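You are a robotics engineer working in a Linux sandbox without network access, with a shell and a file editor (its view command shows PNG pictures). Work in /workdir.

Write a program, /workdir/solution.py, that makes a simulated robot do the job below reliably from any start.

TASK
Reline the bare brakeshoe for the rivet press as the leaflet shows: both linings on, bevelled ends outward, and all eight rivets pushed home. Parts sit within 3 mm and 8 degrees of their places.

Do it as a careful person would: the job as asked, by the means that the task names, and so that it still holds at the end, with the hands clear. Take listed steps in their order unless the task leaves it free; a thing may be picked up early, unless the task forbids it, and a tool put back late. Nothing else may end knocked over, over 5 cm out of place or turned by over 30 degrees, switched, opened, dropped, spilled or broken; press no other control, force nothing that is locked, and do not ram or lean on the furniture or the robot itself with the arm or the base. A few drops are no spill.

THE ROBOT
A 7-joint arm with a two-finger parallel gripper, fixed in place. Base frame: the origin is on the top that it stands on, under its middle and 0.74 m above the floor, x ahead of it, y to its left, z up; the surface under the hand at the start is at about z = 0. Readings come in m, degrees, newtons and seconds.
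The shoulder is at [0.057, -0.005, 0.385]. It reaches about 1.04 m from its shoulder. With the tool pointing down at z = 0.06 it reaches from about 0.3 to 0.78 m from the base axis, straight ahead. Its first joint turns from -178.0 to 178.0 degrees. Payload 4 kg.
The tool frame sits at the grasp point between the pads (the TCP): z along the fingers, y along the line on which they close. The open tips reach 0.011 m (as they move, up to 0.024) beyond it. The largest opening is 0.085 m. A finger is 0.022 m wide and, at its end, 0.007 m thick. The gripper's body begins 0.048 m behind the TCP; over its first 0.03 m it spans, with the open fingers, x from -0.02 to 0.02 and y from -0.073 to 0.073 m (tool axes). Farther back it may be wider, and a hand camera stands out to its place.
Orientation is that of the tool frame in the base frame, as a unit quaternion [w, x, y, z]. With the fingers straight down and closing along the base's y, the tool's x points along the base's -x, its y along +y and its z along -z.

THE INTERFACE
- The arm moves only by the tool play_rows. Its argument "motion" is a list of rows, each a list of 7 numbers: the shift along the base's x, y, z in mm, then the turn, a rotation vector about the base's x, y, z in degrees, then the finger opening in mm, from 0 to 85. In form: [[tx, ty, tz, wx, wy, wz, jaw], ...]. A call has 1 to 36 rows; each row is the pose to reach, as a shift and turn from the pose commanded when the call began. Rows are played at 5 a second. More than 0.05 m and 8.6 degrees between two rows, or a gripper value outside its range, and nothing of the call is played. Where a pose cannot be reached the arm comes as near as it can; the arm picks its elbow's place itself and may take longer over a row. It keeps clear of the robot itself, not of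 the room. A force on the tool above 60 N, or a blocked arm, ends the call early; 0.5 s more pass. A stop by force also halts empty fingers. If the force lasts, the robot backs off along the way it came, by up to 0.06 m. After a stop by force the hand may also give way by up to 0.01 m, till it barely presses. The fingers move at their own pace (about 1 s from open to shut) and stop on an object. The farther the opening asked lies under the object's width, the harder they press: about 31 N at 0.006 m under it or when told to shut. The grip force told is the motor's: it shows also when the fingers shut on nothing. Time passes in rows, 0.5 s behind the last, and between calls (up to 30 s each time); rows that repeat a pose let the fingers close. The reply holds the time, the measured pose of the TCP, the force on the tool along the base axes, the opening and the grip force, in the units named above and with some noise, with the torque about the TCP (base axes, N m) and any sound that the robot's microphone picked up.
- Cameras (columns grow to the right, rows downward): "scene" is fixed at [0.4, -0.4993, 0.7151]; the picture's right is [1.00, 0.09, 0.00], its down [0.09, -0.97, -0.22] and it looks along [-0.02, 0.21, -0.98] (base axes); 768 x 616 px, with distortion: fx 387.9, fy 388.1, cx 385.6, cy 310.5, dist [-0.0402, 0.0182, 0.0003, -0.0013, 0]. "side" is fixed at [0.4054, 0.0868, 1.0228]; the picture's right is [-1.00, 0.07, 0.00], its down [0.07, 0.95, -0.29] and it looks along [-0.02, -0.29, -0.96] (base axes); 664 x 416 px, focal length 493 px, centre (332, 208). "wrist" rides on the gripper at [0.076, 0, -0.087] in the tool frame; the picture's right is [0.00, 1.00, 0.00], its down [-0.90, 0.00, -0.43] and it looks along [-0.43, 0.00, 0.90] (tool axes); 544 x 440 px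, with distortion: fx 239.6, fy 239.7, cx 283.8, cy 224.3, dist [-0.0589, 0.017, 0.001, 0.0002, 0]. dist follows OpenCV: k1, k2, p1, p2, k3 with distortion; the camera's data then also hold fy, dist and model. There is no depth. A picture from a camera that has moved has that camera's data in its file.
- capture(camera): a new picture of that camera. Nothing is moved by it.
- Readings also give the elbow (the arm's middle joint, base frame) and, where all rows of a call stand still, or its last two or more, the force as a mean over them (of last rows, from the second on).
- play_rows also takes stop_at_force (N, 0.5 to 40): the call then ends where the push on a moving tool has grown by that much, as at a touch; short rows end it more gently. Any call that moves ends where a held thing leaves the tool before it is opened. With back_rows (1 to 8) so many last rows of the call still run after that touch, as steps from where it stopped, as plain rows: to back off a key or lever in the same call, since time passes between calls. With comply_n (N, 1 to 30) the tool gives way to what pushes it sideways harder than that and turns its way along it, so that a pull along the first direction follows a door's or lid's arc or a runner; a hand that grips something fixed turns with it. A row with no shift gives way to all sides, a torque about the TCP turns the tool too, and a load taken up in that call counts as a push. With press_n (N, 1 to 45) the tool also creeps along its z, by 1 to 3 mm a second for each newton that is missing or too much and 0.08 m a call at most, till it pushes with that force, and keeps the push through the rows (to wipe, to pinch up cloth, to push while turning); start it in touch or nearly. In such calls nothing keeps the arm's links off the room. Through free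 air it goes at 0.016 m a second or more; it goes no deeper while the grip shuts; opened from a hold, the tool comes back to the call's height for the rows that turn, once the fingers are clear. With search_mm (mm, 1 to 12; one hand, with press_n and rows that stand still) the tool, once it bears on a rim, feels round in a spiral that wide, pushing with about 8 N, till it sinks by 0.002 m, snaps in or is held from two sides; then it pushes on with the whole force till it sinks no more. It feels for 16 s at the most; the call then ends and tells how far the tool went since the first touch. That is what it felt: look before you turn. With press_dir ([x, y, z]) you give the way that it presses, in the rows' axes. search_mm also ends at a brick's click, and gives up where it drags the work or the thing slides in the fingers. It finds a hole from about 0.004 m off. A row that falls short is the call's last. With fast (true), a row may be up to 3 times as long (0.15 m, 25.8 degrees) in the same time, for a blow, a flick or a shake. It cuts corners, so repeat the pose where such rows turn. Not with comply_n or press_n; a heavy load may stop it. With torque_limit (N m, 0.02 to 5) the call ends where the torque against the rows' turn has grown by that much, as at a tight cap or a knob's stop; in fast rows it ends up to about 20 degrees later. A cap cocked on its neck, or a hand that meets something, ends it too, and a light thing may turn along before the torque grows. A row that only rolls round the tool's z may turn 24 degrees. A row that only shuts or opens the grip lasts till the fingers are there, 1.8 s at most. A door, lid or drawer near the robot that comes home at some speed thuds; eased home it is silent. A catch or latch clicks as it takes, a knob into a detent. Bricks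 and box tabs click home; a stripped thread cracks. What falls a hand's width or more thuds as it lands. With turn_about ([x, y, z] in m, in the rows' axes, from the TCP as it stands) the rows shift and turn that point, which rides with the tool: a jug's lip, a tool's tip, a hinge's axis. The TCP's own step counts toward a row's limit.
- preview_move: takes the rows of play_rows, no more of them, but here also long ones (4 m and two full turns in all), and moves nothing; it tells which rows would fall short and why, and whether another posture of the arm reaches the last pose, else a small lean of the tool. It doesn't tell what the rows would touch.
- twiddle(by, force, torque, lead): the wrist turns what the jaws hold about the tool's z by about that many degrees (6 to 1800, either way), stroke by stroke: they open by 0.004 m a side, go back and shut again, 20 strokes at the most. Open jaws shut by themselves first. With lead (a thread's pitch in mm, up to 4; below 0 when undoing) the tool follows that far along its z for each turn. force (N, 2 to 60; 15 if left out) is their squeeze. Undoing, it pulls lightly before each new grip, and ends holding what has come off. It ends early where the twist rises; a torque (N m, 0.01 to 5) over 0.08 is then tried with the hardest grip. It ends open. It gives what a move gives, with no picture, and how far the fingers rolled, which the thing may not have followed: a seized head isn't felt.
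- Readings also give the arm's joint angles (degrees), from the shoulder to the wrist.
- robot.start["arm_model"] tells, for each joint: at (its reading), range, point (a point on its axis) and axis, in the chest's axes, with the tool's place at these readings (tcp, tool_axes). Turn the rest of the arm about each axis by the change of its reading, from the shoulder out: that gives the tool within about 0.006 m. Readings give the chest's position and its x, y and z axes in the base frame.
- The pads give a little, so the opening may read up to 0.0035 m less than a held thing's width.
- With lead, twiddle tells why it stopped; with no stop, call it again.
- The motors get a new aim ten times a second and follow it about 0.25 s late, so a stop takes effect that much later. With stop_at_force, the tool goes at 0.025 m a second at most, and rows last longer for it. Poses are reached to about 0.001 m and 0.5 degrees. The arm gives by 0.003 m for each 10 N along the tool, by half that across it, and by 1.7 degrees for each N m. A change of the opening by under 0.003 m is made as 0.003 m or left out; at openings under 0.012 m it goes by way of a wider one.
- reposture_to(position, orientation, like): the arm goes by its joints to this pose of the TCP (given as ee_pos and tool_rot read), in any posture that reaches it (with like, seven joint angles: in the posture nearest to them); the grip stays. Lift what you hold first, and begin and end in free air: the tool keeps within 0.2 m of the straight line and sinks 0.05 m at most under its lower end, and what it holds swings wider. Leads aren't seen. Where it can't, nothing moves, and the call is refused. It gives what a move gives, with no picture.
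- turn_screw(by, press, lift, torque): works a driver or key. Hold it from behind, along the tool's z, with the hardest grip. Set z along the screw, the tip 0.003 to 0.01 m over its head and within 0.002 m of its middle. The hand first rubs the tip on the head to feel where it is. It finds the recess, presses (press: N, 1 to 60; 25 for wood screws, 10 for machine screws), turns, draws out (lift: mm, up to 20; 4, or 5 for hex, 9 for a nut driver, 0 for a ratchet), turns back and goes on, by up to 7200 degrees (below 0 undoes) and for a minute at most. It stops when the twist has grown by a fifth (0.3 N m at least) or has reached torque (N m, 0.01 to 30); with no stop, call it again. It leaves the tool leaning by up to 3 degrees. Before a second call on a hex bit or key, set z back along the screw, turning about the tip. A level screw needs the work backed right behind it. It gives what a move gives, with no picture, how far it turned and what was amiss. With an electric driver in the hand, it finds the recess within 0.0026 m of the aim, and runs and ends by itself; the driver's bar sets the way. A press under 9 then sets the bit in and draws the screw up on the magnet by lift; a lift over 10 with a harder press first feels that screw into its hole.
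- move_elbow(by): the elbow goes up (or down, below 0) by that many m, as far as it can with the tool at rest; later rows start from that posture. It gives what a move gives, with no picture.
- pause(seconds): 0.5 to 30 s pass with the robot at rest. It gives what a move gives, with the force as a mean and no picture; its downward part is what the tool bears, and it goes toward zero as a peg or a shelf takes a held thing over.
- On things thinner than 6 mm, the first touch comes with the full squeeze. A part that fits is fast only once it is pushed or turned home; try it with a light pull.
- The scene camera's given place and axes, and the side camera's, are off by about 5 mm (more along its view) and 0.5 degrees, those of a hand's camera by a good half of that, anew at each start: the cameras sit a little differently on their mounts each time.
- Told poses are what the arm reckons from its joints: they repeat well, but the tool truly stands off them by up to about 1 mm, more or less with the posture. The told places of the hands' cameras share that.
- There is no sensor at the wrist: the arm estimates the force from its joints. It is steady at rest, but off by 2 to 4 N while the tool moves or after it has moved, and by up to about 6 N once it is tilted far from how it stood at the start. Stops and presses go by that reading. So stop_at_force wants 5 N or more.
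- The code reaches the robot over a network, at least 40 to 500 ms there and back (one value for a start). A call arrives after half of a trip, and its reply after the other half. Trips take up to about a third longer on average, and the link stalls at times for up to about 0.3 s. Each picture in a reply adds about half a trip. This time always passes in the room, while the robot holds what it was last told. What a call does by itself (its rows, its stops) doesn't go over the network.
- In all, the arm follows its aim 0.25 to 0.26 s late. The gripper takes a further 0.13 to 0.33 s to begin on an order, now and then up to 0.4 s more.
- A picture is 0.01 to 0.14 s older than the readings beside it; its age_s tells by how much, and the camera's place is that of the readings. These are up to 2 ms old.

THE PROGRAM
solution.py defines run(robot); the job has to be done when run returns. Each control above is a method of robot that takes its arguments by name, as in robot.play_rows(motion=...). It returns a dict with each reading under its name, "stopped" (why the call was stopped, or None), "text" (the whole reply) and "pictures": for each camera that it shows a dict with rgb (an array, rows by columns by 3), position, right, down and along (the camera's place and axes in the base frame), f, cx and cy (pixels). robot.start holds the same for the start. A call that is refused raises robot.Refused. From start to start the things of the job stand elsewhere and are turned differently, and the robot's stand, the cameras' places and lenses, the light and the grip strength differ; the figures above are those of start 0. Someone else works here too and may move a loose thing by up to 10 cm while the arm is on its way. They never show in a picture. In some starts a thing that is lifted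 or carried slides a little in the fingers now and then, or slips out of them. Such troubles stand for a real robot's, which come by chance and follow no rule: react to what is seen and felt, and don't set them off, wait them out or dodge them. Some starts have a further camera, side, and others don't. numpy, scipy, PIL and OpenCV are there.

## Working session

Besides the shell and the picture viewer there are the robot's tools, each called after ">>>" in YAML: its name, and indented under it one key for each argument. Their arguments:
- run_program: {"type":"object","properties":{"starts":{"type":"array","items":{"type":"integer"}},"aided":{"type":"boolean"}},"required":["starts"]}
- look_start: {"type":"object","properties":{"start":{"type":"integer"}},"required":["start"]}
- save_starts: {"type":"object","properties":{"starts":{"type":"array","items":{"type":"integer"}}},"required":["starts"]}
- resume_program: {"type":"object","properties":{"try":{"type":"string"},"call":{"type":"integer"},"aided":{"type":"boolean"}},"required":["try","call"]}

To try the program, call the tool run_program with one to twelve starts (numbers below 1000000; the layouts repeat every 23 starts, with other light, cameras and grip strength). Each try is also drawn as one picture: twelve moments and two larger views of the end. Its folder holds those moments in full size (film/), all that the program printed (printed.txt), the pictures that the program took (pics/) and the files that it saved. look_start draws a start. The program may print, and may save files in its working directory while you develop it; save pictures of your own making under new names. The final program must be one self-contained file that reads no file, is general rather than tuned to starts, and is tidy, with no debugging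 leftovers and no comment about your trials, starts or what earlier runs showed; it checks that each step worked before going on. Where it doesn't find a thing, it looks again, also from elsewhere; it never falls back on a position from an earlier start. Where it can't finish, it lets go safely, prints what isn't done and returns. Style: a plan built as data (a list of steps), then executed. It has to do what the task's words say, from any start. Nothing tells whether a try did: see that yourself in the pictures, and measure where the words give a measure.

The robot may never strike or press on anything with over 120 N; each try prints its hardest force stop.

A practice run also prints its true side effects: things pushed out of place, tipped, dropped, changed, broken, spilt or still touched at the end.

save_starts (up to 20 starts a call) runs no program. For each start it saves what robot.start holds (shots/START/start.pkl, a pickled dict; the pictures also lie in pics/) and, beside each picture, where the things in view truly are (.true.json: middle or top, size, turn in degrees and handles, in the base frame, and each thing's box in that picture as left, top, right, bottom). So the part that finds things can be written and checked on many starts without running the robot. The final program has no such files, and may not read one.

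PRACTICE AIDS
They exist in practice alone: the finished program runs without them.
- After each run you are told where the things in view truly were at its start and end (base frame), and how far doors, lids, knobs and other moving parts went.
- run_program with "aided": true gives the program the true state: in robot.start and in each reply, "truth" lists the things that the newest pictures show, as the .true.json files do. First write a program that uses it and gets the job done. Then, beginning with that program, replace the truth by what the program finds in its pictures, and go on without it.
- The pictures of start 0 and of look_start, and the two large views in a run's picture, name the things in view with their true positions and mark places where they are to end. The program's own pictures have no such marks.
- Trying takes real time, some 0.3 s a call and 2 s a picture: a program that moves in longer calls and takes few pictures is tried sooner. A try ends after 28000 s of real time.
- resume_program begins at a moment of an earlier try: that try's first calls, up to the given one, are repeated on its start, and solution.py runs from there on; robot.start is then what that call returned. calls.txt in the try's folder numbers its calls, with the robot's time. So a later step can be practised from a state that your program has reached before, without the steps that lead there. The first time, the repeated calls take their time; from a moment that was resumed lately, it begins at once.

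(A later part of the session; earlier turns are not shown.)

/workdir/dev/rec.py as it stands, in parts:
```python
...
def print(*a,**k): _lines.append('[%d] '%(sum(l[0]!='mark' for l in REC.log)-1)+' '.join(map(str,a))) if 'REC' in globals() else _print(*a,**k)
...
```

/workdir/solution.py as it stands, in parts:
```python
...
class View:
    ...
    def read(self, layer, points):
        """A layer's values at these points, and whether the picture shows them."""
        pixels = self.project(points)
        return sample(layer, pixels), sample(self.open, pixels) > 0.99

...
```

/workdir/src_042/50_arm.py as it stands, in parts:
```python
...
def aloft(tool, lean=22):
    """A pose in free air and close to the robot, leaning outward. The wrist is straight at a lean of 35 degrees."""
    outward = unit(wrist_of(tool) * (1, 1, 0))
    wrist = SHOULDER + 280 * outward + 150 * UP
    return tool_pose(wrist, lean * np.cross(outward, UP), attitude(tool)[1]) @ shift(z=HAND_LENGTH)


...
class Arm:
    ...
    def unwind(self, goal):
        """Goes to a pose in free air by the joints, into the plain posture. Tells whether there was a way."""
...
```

```bash
cd /workdir && ls && wc -l src/*.py && grep -n "unwind" src/*.py
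```

```text
dev
pics
runs
shots
solution.py
src
src_024
src_025
src_033
src_034
src_036
src_039
src_042
start0
view
  165 src/10_base.py
  288 src/20_view.py
   75 src/30_shoe.py
  214 src/40_parts.py
   41 src/45_things.py
  185 src/50_arm.py
  357 src/60_bench.py
  523 src/70_job.py
 1848 total
src/50_arm.py:176:    def unwind(self, goal):
src/70_job.py:77:            if self.arm.unwind(aloft(goal)) and not self.arm.twisted():
src/70_job.py:79:        self.arm.unwind(aloft(self.arm.aim)) or self.arm.unwind(self.home)
```

```bash
cd /workdir && cat src/70_job.py
```

```text
# ---------------------------------------------------------------- the job

LEFT, RIGHT = -1, 1
SIDE_NAMES = {LEFT: "left", RIGHT: "right"}

# A sight: a point of the board's frame, the camera's distance, bearing and slant from it, maybe the hand's heading.
SHOE_SIGHTS = [((-40, 0, 80), 200, 180, 20, 180), ((0, 0, 80), 190, 90, 20, 90),
               ((30, 0, 80), 200, 45, 15, 30), ((0, 0, 80), 200, -90, 5, 90)]
SEARCH_AREAS = np.r_[cloud((-290, 0, 290), (-140, 110)), cloud((-470, 470), (-120, 110))]
AREA_HALF = 190

# Where a rivet's end is tried, one after the other, round the place at which its hole is seen.
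FEELS = [(0, 0), (1.6, 0), (-1.6, 0), (0, 1.4), (0, -1.4), (3.2, 0), (-3.2, 0),
         (1.8, 1.4), (1.8, -1.4), (-1.8, 1.4), (-1.8, -1.4)]


def area_sights(x, y):
    side = 1 if x > 0 else -1
    return [((x - 15 * side, y - 110, 20), 240, 90 + 30 * side, 15), ((x, y + 40, 20), 230, 90, 10),
            ((x, y + 40, 20), 230, 90 + 90 * side, 30), ((x, y + 20, 20), 230, -90 - 30 * side, 25)]


def lining_sights(side):
    return [(at(lining_seat(side)) * (0.8, 1, 1), 190, way * (90 - 20 * side), 22) for way in (1, -1)]


def stray_sights(side):
    return [((35 * side, 0, 100), 190, way, slant) for way, slant in ((90, 35), (-90, 35), (90 - 90 * side, 45))]


def misfit(lining, side):
    """How far the bores of a lining (in the board's frame) stand beside the shoe's holes, and how far over them."""
    offsets = np.array([at(inv(lining_seat(side) @ bore) @ lining @ bore) for bore in BORES])
    return norm(offsets[:, :2]).max(), abs(offsets[:, 2]).max()


class Job:
    def __init__(self, robot):
        self.arm = Arm(robot)
        self.home = self.goal = self.arm.tool
        self.board = self.tint = None
        self.held = self.grip = None
        self.clutter, self.loose, self.bench_views = [], [], []
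        self.failed, self.unconfirmed, self.vain_searches = [], [], 0
        self.laid = {}
        self.done = set()

    # Getting about

    def space(self, without=None):
        things = [carry(part.pose, part.body) for part in self.loose if part is not without]
        return Space(self.board, self.clutter + things, self.failed, self.arm.heading())

    def on_board(self, pose):
        return at(inv(self.board) @ pose)

    def free_path(self, goal):
        """The lowest route to a pose that keeps the hand and its load clear."""
        space, boxes = self.space(), hand_boxes(max(self.arm.gap, self.arm.jaw))
        if self.held:
            load = carry(self.grip.pose, self.held.hull)
            boxes = np.vstack([boxes, np.r_[load.min(0), load.max(0), 9]])
        wanted = np.clip(np.minimum(space.room(self.arm.aim, boxes), space.room(goal, boxes)) - 3, 0, 15)
        for level in range(110, 351, 15):
            path = self.arm.route(goal, level)
            if all((space.room(tool, boxes) >= wanted).all() for tool in path if at(tool)[2] > level - 1):
                break
        return path

    def untwist(self, goal):
        """Brings the arm into its plain posture, leading a flipped wrist through its straight position if need be."""
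        for leans in ((22,), (52, 22)):
            for lean in leans:
                if not self.arm.follow(self.free_path(aloft(self.arm.aim, lean))) and self.arm.stopped:
                    raise Setback(self.arm.stopped)
                self.arm.raise_elbow()
            if self.arm.unwind(aloft(goal)) and not self.arm.twisted():
                return
        self.arm.unwind(aloft(self.arm.aim)) or self.arm.unwind(self.home)

    def way_to(self, goal):
        """A free path that the arm can follow, if need be after a change of posture; None if there is none."""
        self.arm.raise_elbow()
        self.goal, path = goal, self.free_path(goal)
        if (not self.arm.twisted() or near(self.arm.aim, goal, 60, 45)) and self.arm.can_follow(path):
            return path
        self.untwist(goal)
        path = self.free_path(goal)
        return path if self.arm.can_follow(path) else None

    def travel(self, goal):
        path = self.way_to(goal)
        if path is None:
            raise Setback("the arm has no way to its goal")
        self.arm.go(path)

    def see(self, sights):
        """Pictures from those of the sights to which the camera can be brought."""
        views, yaw = [], bearing(self.board[:3, 0])
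        self.arm.jaw = WIDE_OPEN
        for point, distance, side, slant, *heading in sights:
            target = carry(self.board, point)
            tool = self.space().viewpoint(self.arm.mount, target, distance, yaw + side, slant, *np.add(heading, yaw))
            if tool is not None and (path := self.way_to(tool)):
                self.arm.go(path)
                views.append(self.arm.look())
        return views

    # Finding things

    def bare(self, views):
        """The pictures without what covers the shoe."""
        hulls = [carry(self.board @ pose, Lining.hull) for pose in self.laid.values()]
        if self.held:
            hulls.append(carry(self.arm.tool @ self.grip.pose, self.held.hull))
        return [view.without(hulls) for view in views]

    def brass(self, views):
        return [Brass(view, self.tint) for view in views]

    def note_clutter(self, views):
        self.bench_views = (self.bench_views + views)[-16:]
        leaflet = leaflet_points(self.bench_views, self.board, self.tint)
        self.clutter = [leaflet if len(leaflet) else self.clutter[0], cloth_points(self.bench_views, self.board)]

    def find_shoe(self):
        """Finds the shoe roughly in all cameras, then finely from close by."""
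        if self.board is not None:
            self.travel(self.home)
        for aside in (0, 25, -25):
            self.arm.move(turn(z=aside) @ self.home, 40)
            overview = [self.arm.look(name) for name in self.arm.cameras]
            for self.board in shoe_guesses(overview, (300, 0), 750, 8):
                wide_leaflet = on_leaflet(np.arange(-BOARD_X, BOARD_X + 1, 20), np.arange(0, 320, 20))
                self.clutter = [carry(self.board @ shift(y=BOARD_Y[1]), wide_leaflet)]
                views = self.see([((0, 0, 60), 300, 90, 3)])
                for guess in shoe_guesses(views, at(self.board), 270, 3)[:1]:
                    self.board = fit_edges(views, SHOE_EDGES, guess, (20, 20, 4, 0.5, 0.5, 5))[0]
                    views += self.see(SHOE_SIGHTS)
                    board, mount, support = calibrate(views, self.board, self.arm.mount)
                    if support > 0.6 - 0.15 * len(self.laid):
                        self.board, self.arm.mount, self.tint = board, mount, board_tint(views, board)
                        self.note_clutter(views)
                        self.clutter.append(cloth_points(views + overview, board))
                        return
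                self.travel(self.home)
        raise Setback("the shoe is nowhere to be seen")

    def seated(self, lining):
        on_shoe = abs(norm(at(inv(self.board @ SHOE_AXIS) @ lining.pose)) - LINING_RADIUS) < 8
        return on_shoe and any(near(lining.pose, self.board @ laid, 80) for laid in self.laid.values())

    def forget(self, parts):
        self.loose = [known for known in self.loose if not any(same(known, part) for part in parts)]

    def note_loose(self, parts):
        self.forget(parts)
        self.loose = parts + self.loose

    def survey(self, centre):
        """Finds the loose parts round a place of the board's frame."""
        def inside(part, margin):
            return abs(self.on_board(part.pose)[:2] - centre).max() < AREA_HALF + margin

        views = self.see(area_sights(*centre))
        if len(views) < 2:
            return
        linings = [part for part in map(Lining, find_linings(views, lone_support=0.75))
                   if inside(part, 40) and not self.seated(part)]
        maps = self.brass(view.without(carry(self.board, hull) for hull in SHOE_HULLS) for view in views)
        spots = brass_spots(maps, carry(self.board, floor_grid(centre, AREA_HALF)))
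        self.loose = [part for part in self.loose if not inside(part, -30)]
        self.note_loose(linings + [Rivet(pose) for pose in find_rivets(maps, self.board, spots)])
        self.note_clutter(views)

    def find_parts(self, side):
        self.survey((295 * side, 60))

    def find_strays(self, side):
        """Finds the rivets that have come to rest on one half of the shoe."""
        views = self.see(stray_sights(side))
        mouths = [carry(self.board @ mouth, MOUTH_HULL) for mouth in MOUTHS]
        self.loose = [part for part in self.loose if isinstance(part, Lining) or at(part.pose)[2] < ON_SHOE]
        if views:
            spots = brass_spots(self.brass(view.without(mouths) for view in views), carry(self.board, SHOE_BACK))
            poses = find_rivets(self.brass(views), self.board, spots)
            self.loose += [Rivet(pose) for pose in poses if abs(self.on_board(pose)[1]) < HALF_WIDTH + 8]

    def check_side(self, side):
        """Looks at one half of the shoe, and notes whether its lining and each of its rivets are in place."""
        pictures = self.see(lining_sights(side))
        if not pictures:
            raise Setback("the camera can't be brought over the shoe")
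        seat = self.board @ lining_seat(side)
        for views in [pictures] + [[view] for view in pictures]:
            nearby = [Lining(pose) for pose in find_linings(views, [seat]) if near(pose, seat, 160)]
            self.note_loose([lining for lining in nearby if not self.seated(lining)])
            seen = [lining for lining in nearby if near(lining.pose, seat, 45)][:1]
            if seen:
                break
        board = self.confirm_shoe([view.without(carry(lining.pose, lining.hull) for lining in seen) for view in views])
        beside, over = misfit(inv(board) @ seen[0].pose, side) if seen else (np.inf, np.inf)
        riveted = any(Step(Job.insert_rivet, side, bore) in self.done for bore in range(len(BORES)))
        if beside < (3 if riveted else 2) and over < 2.8:
            self.forget(seen)
            self.laid[side] = inv(self.board) @ seen[0].pose
            self.done.add(Step(Job.lay_lining, side))
            self.check_bores(side, range(len(BORES)), views)
        else:
            self.laid.pop(side, None)
            self.note_loose(seen)
            self.done -= {step for step in PLAN if step.side == side and step.action is not Job.find_parts}

    def check_bores(self, side, bores, views):
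        maps, strays = self.brass(views), [part.pose for part in self.loose if isinstance(part, Rivet)]
        for bore in bores:
            mouth = self.mouth(side, bore)
            blocked = any(norm(carry(stray, RIVET_MIDDLE) - at(mouth)) < 16 for stray in strays)
            share = 0 if blocked else brass_in_bore(maps, mouth)
            if share is not None and share > 0.4:
                self.done.add(Step(Job.insert_rivet, side, bore))
            elif share is not None:
                self.done -= {Step(Job.insert_rivet, side, bore), Step(Job.push_rivet, side, bore)}

    def confirm_shoe(self, views):
        """The board's pose as these pictures show it; the known one if they show little of it."""
        slack = 3, 3, 0.1, 0.02, 0.02, 0.5
        board, support = fit_edges(self.bare(views), SHOE_EDGES, self.board, slack, (4, 3, 2, 1.5))
        if support < 0.2:
            raise Setback("the shoe is not where it was")
        return board if support > 0.55 else self.board

    def confirm_lining(self, side, view):
        """Takes the pose of a lining on the shoe anew from a picture."""
        pose, support = fit_lining([view], self.board @ self.laid[side], (3, 3, 1.5, 0.5, 0.5, 1), (5, 4, 3, 2, 1.5))
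        if support < 0.5 or misfit(inv(self.board) @ pose, side)[0] > 4:
            raise Setback("the lining is not where it was")
        self.laid[side] = inv(self.board) @ pose

    def mouth(self, side, bore):
        return self.board @ self.laid[side] @ BORES[bore]

    # Handling

    def best_move(self, parts, goal):
        """The easiest move with one of these parts, passing over those for which the arm has no posture."""
        for _ in range(4):
            move = cheapest(self.space(part).plan(part, goal, 3) for part in parts)
            if move is None or self.arm.can_reach(move.tool):
                break
            self.failed.append(move.tool)
        return move

    def choose(self, kind, side, goal):
        """The easiest move with a part of this kind: one on the shoe, else one from this side.

        Searches if need be, and from other places after a search in vain. A doubtful part is the last resort.
        """
        def rank(part):
            x, _, z = self.on_board(part.pose)
            return z < ON_SHOE, x * side < -CRADLE_X

        def doubtful(part):
            return sum(same(part, other) for other in self.unconfirmed) > 1

        last_place = self.on_board(self.failed[-1])[:2] if self.failed else (295 * side, 60)
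        areas = sorted(SEARCH_AREAS * 0.85 ** (self.vain_searches % 3), key=lambda area: norm(area - last_place))
        while True:
            parts = [part for part in self.loose if isinstance(part, kind) and not (areas and doubtful(part))]
            for _, group in itertools.groupby(sorted(parts, key=rank), rank):
                move = self.best_move(list(group), goal)
                if move:
                    return move
            if not areas:
                self.vain_searches += 1
                raise Setback(f"no {kind.name} is within reach")
            self.survey(areas.pop(0))

    def check_load(self):
        if abs(self.arm.gap - self.grip.width) > 3.5:
            raise Setback(f"the {self.held.name} is not in the fingers as it should be")

    def pick_up(self, move):
        arm, part, grip = self.arm, move.part, move.grip
        arm.jaw = grip.opening
        self.travel(lifted(move.tool, STANDOFF))
        pose, found = part.refit(arm.look(), self.tint, move.tool @ grip.pose)
        if not found:
            self.unconfirmed.append(part)
            raise Setback(f"the {part.name} is not where it was")
        tool = grip.tool(pose)
        arm.move(lifted(tool, 18))
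        arm.touch(lifted(tool, -4 if grip.on_floor else 0), 6 if grip.on_floor else 8)
        if not near(arm.aim, tool, 4.5 if grip.on_floor else 2.5):
            raise Setback(f"the fingers met something beside the {part.name}")
        if arm.stopped:
            arm.move(lifted(arm.aim, 0.6))
        arm.grip(part.width - 12)
        self.loose.remove(part)
        self.held, self.grip = part, replace(grip)
        if arm.touch(lifted(arm.aim, STANDOFF), 15) > 5:
            self.let_go()
            raise Setback(f"the {part.name} did not come up")
        self.check_load()

    def inspect_load(self):
        """Looks at how the held part sits in the fingers. Gives the picture."""
        self.check_load()
        view = self.arm.look()
        heads = [carry(self.mouth(step.side, step.bore), MOUTH_HULL)
                 for step in self.done if step.action is Job.insert_rivet]
        plain = view.without(heads) if isinstance(self.held, Rivet) else view
        pose, found = self.held.refit_held(plain, self.tint, view.tool @ self.grip.pose)
        if not found:
            raise Setback(f"the {self.held.name} has shifted in the fingers")
        self.grip.pose = inv(view.tool) @ pose
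        return view

    def bring(self, goal, height):
        """Carries the held part to this height over the easiest of its goal's poses. Gives that pose and a picture."""
        for _ in range(3):
            target = self.space().placing(self.grip, goal(self.grip))[1]
            if target is None:
                break
            hover = target @ shift(z=height)
            if near(self.arm.aim, self.grip.tool(hover), 20, 25):
                self.arm.move(self.grip.tool(hover))
            else:
                self.travel(self.grip.tool(hover))
            view = self.inspect_load()
            if near(view.tool @ self.grip.pose, hover, 8, 6):
                return target, view
        raise Setback(f"the {self.held.name} can't be placed as it is held")

    def let_go(self, direction=UP):
        self.arm.grip(min(max(self.grip.opening, self.arm.gap + 8), WIDE_OPEN))
        self.held = self.grip = None
        self.arm.move(shift(*direction * STANDOFF) @ self.arm.aim)

    def lower(self, tool, direction=UP):
        """Sets the held part down at about this pose of the tool, by touch."""
        self.arm.move(shift(*direction * 9) @ tool)
        self.arm.touch(shift(*direction * -8) @ tool)
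        self.let_go(direction)

    def lower_unseen(self, tool):
        """The same from farther off, for a part that may have slid in the fingers."""
        self.travel(shift(z=35) @ tool)
        self.arm.touch(shift(z=-15) @ tool)
        self.let_go()

    def put_down(self, stop):
        """Puts the held part on the board, and looks at how it has come to rest."""
        if angle_between(axis(stop.pose), UP) < 45:
            target = self.bring(lambda grip: stop.alike(), STANDOFF)[0]
            self.lower(self.grip.tool(target))
        else:
            target = self.space().placing(self.grip, stop.alike())[1]
            if target is None:
                raise Setback(f"the {stop.name} can't be put down as it is held")
            self.lower_unseen(self.grip.tool(target))
        self.survey(self.on_board(stop.pose)[:2] - (0, 30))

    def fetch(self, kind, side, goal):
        """Gets a part into the hand with a grip that suits the goal."""
        for _ in range(6):
            move = self.choose(kind, side, goal)
            self.pick_up(move)
            if move.stop is None:
                return
            self.put_down(move.stop)
        raise Setback(f"no good grip on a {kind.name} was found")

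    # Assembling

    def lay_lining(self, side):
        """Lays a lining on its holes, a hair inward so that it doesn't ride up on the cradle's end stop."""
        def goal(grip):
            return [] if grip.rough else [self.board @ lining_seat(side) @ along_lining(-0.25)]

        self.fetch(Lining, side, goal)
        seat = self.bring(goal, 16)[0]
        self.lower(self.grip.tool(seat), axis(seat))
        self.check_side(side)
        if side not in self.laid:
            raise Setback("the lining does not lie on its holes")

    def insert_rivet(self, side, bore):
        def goal(grip):
            suits = protrusion(grip) > 10.5 and not grip.rough
            return spun(self.mouth(side, bore) @ shift(z=SHANK_END - 10)) if suits else []

        arm = self.arm
        self.fetch(Rivet, side, goal)
        for feel in FEELS:
            target, view = self.bring(goal, 24)
            in_bore = inv(self.mouth(side, bore)) @ target
            self.confirm_lining(side, view.without([carry(view.tool @ self.grip.pose, Rivet.hull)]))
            to_hole = at(inv(self.laid[side] @ BORES[bore]) @ lining_seat(side) @ BORES[bore])[:2]
            entry = self.mouth(side, bore) @ shift(*to_hole / 2) @ in_bore @ shift(*feel, 10)
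            arm.move(self.grip.tool(entry @ shift(z=5)))
            left = arm.touch(self.grip.tool(entry @ shift(z=1.5 - protrusion(self.grip))))
            self.check_load()
            if left < 2.5:
                return self.let_go(axis(entry))
            arm.move(self.grip.tool(entry @ shift(z=5)))
        raise Setback("the rivet does not find its hole")

    def push_rivet(self, side, bore):
        """Pushes on the head with shut fingers till they bear on the lining."""
        arm, mouth = self.arm, self.mouth(side, bore)
        tips = [(abs(lean) / 8, between_pads(0, lean, 6 * np.sign(lean), 5 * sin(abs(lean))))
                for lean in range(-30, 31, 10)]
        choices = [(drawback, [pose @ shift(z=height) @ inv(tip) for height in (6, STANDOFF)], pose @ inv(tip))
                   for drawback, tip in tips for pose in spun(mouth)]
        tool = self.space().easiest([(drawback + abs(winding(tool) - arm.heading()) / 120, needs, tool)
                                     for drawback, needs, tool in choices], 0)[1]
        if tool is None:
            raise Setback("the rivet's head is out of reach")
        over = shift(*axis(mouth) * STANDOFF) @ tool
        arm.jaw = 0
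        self.travel(over)
        for force in (12, 20, 28):
            arm.touch(shift(*axis(mouth) * -12) @ tool, force)
            height = carry(inv(mouth) @ arm.tool, tip_corners(0))[:, 2].min()
            arm.move(over)
            if height < 2:
                break
        arm.grip(60)
        view = arm.look()
        self.confirm_lining(side, view)
        self.check_bores(side, [bore], [view])
        if height >= 2 or Step(Job.insert_rivet, side, bore) not in self.done:
            raise Setback("the rivet is not home")

    # Setbacks

    def free_hand(self):
        """Backs off, and puts what is still in the fingers down on the board."""
        arm = self.arm
        if self.held and arm.gap < arm.jaw + 2:
            self.held = self.grip = None
        arm.follow(straight(arm.aim, within_reach(lifted(arm.aim, STANDOFF)), 10))
        if self.held:
            space = self.space()
            spots = space.free_spots(self.held) or [self.board @ shift(y=112, z=BOARD_TOP)]
            stops = [pose for stop, _ in self.held.stops(spots) for pose in type(self.held)(stop).alike()]
            target = space.placing(self.grip, stops)[1]
            upright = tool_pose(at(spots[0]) + 35 * UP, (0, 0, 0), bearing(spots[0][:3, 0]))
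            self.lower_unseen(upright if target is None else self.grip.tool(target))

    def recover(self, side):
        """Frees the hand, and looks again at all that a setback may have changed."""
        places = [self.arm.tool]
        self.failed.append(self.goal)
        self.free_hand()
        if Step(Job.find_shoe) not in self.done:
            return
        if not near(self.arm.tool, places[0], 80):
            places.append(self.arm.tool)
        for place in places:
            self.survey(np.minimum(self.on_board(place)[:2], (np.inf, 80)))
        if norm(self.on_board(places[0])[:2]) < 200:
            self.find_strays(side)
            self.done.discard(Step(Job.find_shoe))
            self.check_side(side)
            self.done.add(Step(Job.find_shoe))

    def withdraw(self):
        if self.board is not None:
            self.free_hand()
            self.travel(self.home)


@dataclass(frozen=True)
class Step:
    action: object
    side: int = None
    bore: int = None

    def perform(self, job):
        self.action(job, *(value for value in (self.side, self.bore) if value is not None))

    def __str__(self):
        number = self.bore is not None and str(self.bore + 1)
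        return " ".join(filter(None, [self.action.__name__.replace("_", " "), number, SIDE_NAMES.get(self.side)]))


def make_plan():
    steps = [Step(Job.find_shoe), Step(Job.find_parts, RIGHT), Step(Job.find_parts, LEFT)]
    for side in (LEFT, RIGHT):
        steps.append(Step(Job.lay_lining, side))
        for bore in range(len(BORES)):
            steps += [Step(Job.insert_rivet, side, bore), Step(Job.push_rivet, side, bore)]
    return steps + [Step(Job.check_side, RIGHT), Step(Job.check_side, LEFT)]


PLAN = make_plan()
TRIES = 10


def run(robot):
    job, tries, troubled = Job(robot), Counter(), False
    while (todo := [step for step in PLAN if step not in job.done]) and tries[todo[0]] < TRIES:
        step = todo[0]
        try:
            if troubled:
                troubled = False
                job.recover(step.side)
            else:
                step.perform(job)
                job.done.add(step)
        except (Setback, robot.Refused) as setback:
            print(f"{step}: {setback}")
            tries[step] += 1
            troubled = True
    for _ in range(TRIES):
        try:
            job.withdraw()
            break
        except (Setback, robot.Refused) as setback:
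            print(f"withdraw: {setback}")
    print("Not done: " + ", ".join(map(str, todo)) if todo else "The shoe is relined.")
```

```bash
cd /workdir && python3 - <<'E'
p='src/70_job.py'
s=open(p).read()
old="        self.arm.unwind(aloft(self.arm.aim)) or self.arm.unwind(self.home)\n"
new="        if not self.arm.unwind(aloft(self.arm.aim)):\n            self.arm.unwind(self.home)\n"
assert old in s
open(p,'w').write(s.replace(old,new))
E
cat src/*.py > solution.py && rm -rf src_049 && cp -r src src_049 && python3 - <<'E'
import ast,re,collections
s=open('/workdir/solution.py').read()
t=ast.parse(s)
names=collections.Counter()
for n in ast.walk(t):
    if isinstance(n,ast.Name) and isinstance(n.ctx,ast.Load): names[n.id]+=1
    if isinstance(n,ast.Attribute): names[n.attr]+=1
defs=[]
for n in ast.walk(t):
    if isinstance(n,(ast.FunctionDef,ast.ClassDef)): defs.append(n.name)
for n in t.body:
    if isinstance(n,ast.Assign):
        for x in ast.walk(n.targets[0]):
            if isinstance(x,ast.Name): defs.append(x.id)
    if isinstance(n,(ast.Import,ast.ImportFrom)):
        for a in n.names: defs.append((a.asname or a.name).split('.')[0])
print([d for d in defs if names[d]==0])
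print(max(len(l) for l in s.splitlines()), len(s.splitlines()))
E
OMP_NUM_THREADS=1 python3 -c "import solution"; cat src/10_base.py src/50_arm.py
```

```text
['run', '__init__', '__init__', '__init__', '__init__', '__init__', '__init__', '__init__', '__str__']
120 1849
"""Reline a brakeshoe: left lining, its four rivets, right lining, its four rivets.

Lengths are in mm and angles in degrees. A pose is a 4 x 4 matrix. The frames are:
  board   on the table under the shoe's middle; x along the shoe, y towards the leaflet
  lining  in the middle of its outer face; x towards the bevelled end, z outward
  rivet   in the middle of its head; the shank runs along -z
"""
import contextlib
import copy
import itertools
from collections import Counter
from dataclasses import dataclass, replace

import cv2
import numpy as np
from scipy import ndimage
from scipy.spatial.transform import Rotation

# The parts
BOARD_X, BOARD_Y, BOARD_TOP = 360, (-100, 180), 12
CRADLE_X, CRADLE_Y, CRADLE_TOP, CHOCK_TOP = 149.7, 44.6, 24, 18
SHOE_RADIUS, SHOE_TOP, HALF_WIDTH = 165, 95, 28
LINING_RADIUS, LINING_ARC, LINING_SEAT, LINING_RISE = 175, 21.9, 22.5, 23
THICKNESS = LINING_RADIUS - SHOE_RADIUS
BEVEL_START, BEVEL_END, BEVEL_RADIUS = 16.5, 22.35, 169.6
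HOLE_ARC, HOLE_Y, HOLE_RADIUS, BORE_RADIUS = 11, 15, 3.3, 6.7
HEAD_RADIUS, HEAD_HALF, SHANK_RADIUS, SHANK_END, CHAMFER = 6, 1.5, 2.5, 21.5, 1.5
RING_RADIUS, RING_TOP = 9.7, 21
RINGS = np.array([(x, y, RING_TOP) for x in (-291, -235, 235, 291) for y in (45, 97)], float)
LEAFLET_HALF, LEAFLET_LENGTH, LEAFLET_LEAN = 210, 305, 30
ON_SHOE = 60

# The robot
SHOULDER = np.array([60.0, 0.0, 385.0])
UPPER_ARM, FOREARM, HAND_LENGTH = 420.8, 314.4, 309.5
NEAREST, FARTHEST = 252, 720
PAD_HALF, PAD_LENGTH = 11, 37.5
WIDE_OPEN = 85
STANDOFF = 28
FLOOR_DOUBT = 2.5
UP = np.array([0.0, 0.0, 1.0])
POINT_DOWN = np.diag([1.0, -1.0, -1.0, 1.0])


class Setback(Exception):
    """A step did not work this time."""


# ---------------------------------------------------------------- geometry

inv = np.linalg.inv


def norm(v):
    return np.sqrt(np.square(v).sum(-1))


def unit(v):
    v = np.asarray(v, float)
    return v / np.maximum(norm(v), 1e-9)[..., None]


def wrap(angle):
    return (angle + 180) % 360 - 180


def sin(angle):
    return np.sin(np.radians(angle))


def cos(angle):
    return np.cos(np.radians(angle))


def bearing(v):
    return np.degrees(np.arctan2(v[1], v[0]))


def angle_between(a, b):
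    return np.degrees(np.arccos(np.clip(unit(a) @ unit(b), -1, 1)))


def shift(x=0.0, y=0.0, z=0.0):
    pose = np.eye(4)
    pose[:3, 3] = x, y, z
    return pose


def turn(x=0.0, y=0.0, z=0.0):
    pose = np.eye(4)
    pose[:3, :3] = cv2.Rodrigues(np.radians(np.array([x, y, z], float)))[0]
    return pose


def turn_of(pose):
    return Rotation.from_matrix(pose[:3, :3]).as_rotvec(degrees=True)


def at(pose):
    return pose[:3, 3]


def axis(pose):
    return pose[:3, 2]


def carry(pose, points):
    return np.asarray(points, float) @ pose[:3, :3].T + at(pose)


def nudge(pose, change):
    """The pose shifted and turned in its own axes."""
    return pose @ shift(*change[:3]) @ turn(*change[3:])


def swing(a, b):
    """The shortest turn that takes direction a to direction b, as a rotation vector."""
    return unit(np.cross(a, b)) * angle_between(a, b)


def between(start, goal, share):
    """The pose at this share of the direct way from start to goal."""
    rotation = turn(*turn_of(goal @ inv(start)) * share)
    return shift(*(at(start) + (at(goal) - at(start)) * share)) @ rotation @ shift(*-at(start)) @ start


def near(a, b, distance, angle=180):
    return norm(at(a) - at(b)) <= distance and norm(turn_of(a @ inv(b))) <= angle


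def grid(*values):
    return np.stack(np.meshgrid(*values, indexing="ij"), -1).astype(float)


def cloud(*values):
    return grid(*values).reshape(-1, len(values))


def on_arc(radius, angle, y):
    return np.stack(np.broadcast_arrays(radius * sin(angle), y, radius * cos(angle)), -1).astype(float)


SHOE_AXIS = shift(z=SHOE_TOP - SHOE_RADIUS)
OTHER_FACE = shift(z=-THICKNESS) @ turn(x=180)


def lining_seat(side):
    """Where a lining belongs, in the board's frame; side is -1 (left) or 1 (right)."""
    return SHOE_AXIS @ turn(z=90 - 90 * side) @ turn(y=LINING_SEAT) @ shift(z=LINING_RADIUS)


def along_lining(angle, y=0.0):
    """A place on a lining's outer face, in the lining's frame."""
    return shift(z=-LINING_RADIUS) @ turn(y=angle) @ shift(y=y, z=LINING_RADIUS)


BORES = [along_lining(a * HOLE_ARC, b * HOLE_Y) for a, b in ((-1, 1), (1, -1), (-1, -1), (1, 1))]
MOUTHS = [lining_seat(side) @ bore for side in (-1, 1) for bore in BORES]


def tip_reach(gap):
    """How far the finger tips reach beyond the grasp point at this opening."""
    return np.sqrt(57.15 ** 2 - (gap / 2 - 5.7) ** 2) - 32.75


# ---------------------------------------------------------------- the arm

def wrist_of(tool):
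    """The wrist's centre, from the shoulder."""
    return at(tool) - HAND_LENGTH * axis(tool) - SHOULDER


def attitude(tool):
    """The tool's lean from straight down (a rotation vector) and the bearing of its camera side."""
    lean = swing(-UP, axis(tool))
    return lean, bearing((turn(*-lean) @ tool)[:3, 0])


def tool_pose(place, lean, heading):
    return shift(*place) @ turn(*lean) @ turn(z=heading) @ POINT_DOWN


def plain_posture(tool):
    """Roughly the joint angles that reach a pose with the elbow up."""
    wrist = wrist_of(tool)
    span = np.clip(norm(wrist), NEAREST, FARTHEST)
    rise = np.degrees(np.arccos((UPPER_ARM ** 2 + span ** 2 - FOREARM ** 2) / (2 * UPPER_ARM * span)))
    elbow = np.degrees(np.arccos((span ** 2 - UPPER_ARM ** 2 - FOREARM ** 2) / (2 * UPPER_ARM * FOREARM)))
    shoulder = angle_between(UP, wrist) - rise
    hand = turn(y=-shoulder - elbow) @ turn(z=-bearing(wrist)) @ tool
    roll = (bearing(axis(hand)) + 90) % 180 - 90
    bend = np.copysign(angle_between(UP, axis(hand)), axis(hand)[0])
    spin = bearing(-(turn(y=-bend) @ turn(z=-roll) @ hand)[:3, 0])
    return np.array([bearing(wrist), shoulder, 0, elbow, -roll, bend, -spin])


def winding(tool):
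    """The bearing of the camera side, counted so that the wrist is wound least."""
    outward = bearing(wrist_of(tool))
    return outward + wrap(attitude(tool)[1] - outward)


def strain(tool):
    """How awkward a pose is for the arm: 0 if easy, infinite if out of reach."""
    span = norm(wrist_of(tool))
    if not NEAREST <= span <= FARTHEST:
        return np.inf
    bend, spin = plain_posture(tool)[5:]
    wound = abs(wrap(attitude(tool)[1] - bearing(wrist_of(tool))))
    if abs(bend) > 112 or wound > 160:
        return np.inf
    return (2 * ramp(-span, -NEAREST - 25, -NEAREST) + 2 * ramp(span, FARTHEST - 30, FARTHEST)
            + 2 * ramp(bend, 95, 112) + ramp(-bend, -12, 20) + 2 * ramp(max(wound, abs(spin)), 115, 160))


def within_reach(tool):
    """The pose, drawn level towards or away from the shoulder as far as the arm needs."""
    wrist = wrist_of(tool)
    span = np.clip(norm(wrist), NEAREST, FARTHEST)
    level = np.sqrt(max(span ** 2 - wrist[2] ** 2, 0))
    return shift(*(unit(wrist[:2]) * level - wrist[:2])) @ tool


def aloft(tool, lean=22):
    """A pose in free air and close to the robot, leaning outward. The wrist is straight at a lean of 35 degrees."""
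    outward = unit(wrist_of(tool) * (1, 1, 0))
    wrist = SHOULDER + 280 * outward + 150 * UP
    return tool_pose(wrist, lean * np.cross(outward, UP), attitude(tool)[1]) @ shift(z=HAND_LENGTH)


def straight(start, goal, step=40.0):
    """Poses along the direct way from start to goal."""
    count = int(max(norm(at(goal) - at(start)) / step, norm(turn_of(goal @ inv(start))) / 8)) + 1
    return [between(start, goal, (k + 1) / count) for k in range(count)]


class Arm:
    """The robot's controls in terms of poses: tool is the pose that it reads, aim the one that it was told."""

    def __init__(self, robot):
        self.robot = robot
        self.note(robot.start)
        self.jaw = min(self.gap, WIDE_OPEN)
        self.cameras = list(robot.start["pictures"])
        self.mount = inv(self.tool) @ told_camera(robot.start["pictures"]["wrist"])

    def note(self, reading, aim=None):
        """Takes in a reading. A stop sets the aim anew; it is then the mean of the readings, which scatter round it."""
        w, x, y, z = reading["tool_rot"]
        self.tool = shift(*np.array(reading["ee_pos"]) * 1000)
        self.tool[:3, :3] = Rotation.from_quat([x, y, z, w]).as_matrix()
        self.gap = reading["finger_gap"] * 1000
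        self.joints = reading["joint angles"]
        self.stopped = reading["stopped"]
        if aim is None or self.stopped or not near(aim, self.tool, 2, 1.5):
            self.aim, self.readings = self.tool, 1
        else:
            self.readings = min(self.readings + 1, 8)
            self.aim = between(aim, self.tool, 1 / self.readings)

    def look(self, name="wrist"):
        picture = self.robot.capture(camera=name)["pictures"][name]
        return View(picture, self.tool, self.gap, self.mount) if name == "wrist" else View(picture)

    def rows(self, poses):
        rows, rotation = [], np.zeros(3)
        for pose in poses:
            short = turn_of(pose @ inv(self.aim))
            long = short - 360 * unit(short)
            rotation = short if norm(short - rotation) <= norm(long - rotation) else long
            rows.append(np.r_[at(pose) - at(self.aim), rotation, self.jaw].tolist())
        return rows

    def follow(self, poses, **options):
        """Plays poses that lie close together. Tells whether they all were played."""
        while poses:
            rows = list(itertools.takewhile(lambda row: norm(row[3:6]) < 170, self.rows(poses[:35])))
            last, poses = poses[len(rows) - 1], poses[len(rows):]
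            self.note(self.robot.play_rows(motion=rows + rows[-1:], **options), last)
            if not self.stopped and not near(self.tool, last, 1.4, 1):
                self.note(self.robot.pause(seconds=0.6), last)
            if self.stopped or not near(self.tool, last, 8, 6):
                return False
            if poses:
                poses = straight(self.aim, poses[0], 45) + poses[1:]
        return True

    def go(self, poses):
        if not self.follow(poses):
            raise Setback(self.stopped or "the arm fell short")

    def move(self, goal, step=10.0):
        self.go(straight(self.aim, goal, step))

    def touch(self, goal, force=6):
        """Goes slowly towards a pose till something is met. Gives the way that is left."""
        self.follow(straight(self.aim, goal, 2.5), stop_at_force=force)
        return norm(at(self.aim) - at(goal))

    def grip(self, opening):
        self.jaw = opening
        self.follow([self.aim] * 2)

    def preview(self, poses):
        stride = len(poses) // 30 + 1
        return self.robot.preview_move(motion=self.rows(poses[::-1][::stride][::-1]))["text"]

    def can_follow(self, poses):
        return "would fall short" not in self.preview(poses)

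    def can_reach(self, goal):
        return "no clear posture" not in self.preview(self.route(goal, 200))

    def heading(self):
        """The bearing of the camera side, counted on as far as the wrist is wound."""
        outward = bearing(wrist_of(self.aim))
        wound = self.joints[6] + self.joints[4] * cos(self.joints[5])
        return outward + wound + wrap(attitude(self.aim)[1] - outward - wound)

    def twisted(self):
        return abs(self.joints[2]) > 60 or abs(self.joints[4]) > 125

    def raise_elbow(self):
        if abs(self.joints[2]) > 40:
            with contextlib.suppress(self.robot.Refused):
                self.note(self.robot.move_elbow(by=0.3), self.aim)

    def route(self, goal, level):
        """Poses up to a height, across and down to a goal, with the camera turning round the outside."""
        first = np.r_[at(self.aim)[:2], max(level, at(self.aim)[2]), attitude(self.aim)[0], self.heading()]
        last = np.r_[at(goal)[:2], max(level, at(goal)[2]), attitude(goal)[0], winding(goal)]
        count = int(max(norm((last - first)[:3]) / 38, norm((last - first)[3:]) / 7.5)) + 2
        corners = straight(self.aim, tool_pose(first[:3], first[3:6], first[6]))
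        corners += [tool_pose(s[:3], s[3:6], s[6]) for s in np.linspace(first, last, count)[1:]]
        corners += straight(corners[-1], goal)
        poses = [self.aim]
        for corner in corners:
            poses += straight(poses[-1], within_reach(corner), 45)
        return poses[1:]

    def unwind(self, goal):
        """Goes to a pose in free air by the joints, into the plain posture. Tells whether there was a way."""
        x, y, z, w = Rotation.from_matrix(goal[:3, :3]).as_quat().tolist()
        place, joints = (at(goal) / 1000).tolist(), plain_posture(goal).tolist()
        with contextlib.suppress(self.robot.Refused):
            self.note(self.robot.reposture_to(position=place, orientation=[w, x, y, z], like=joints))
            return True
        return False
```

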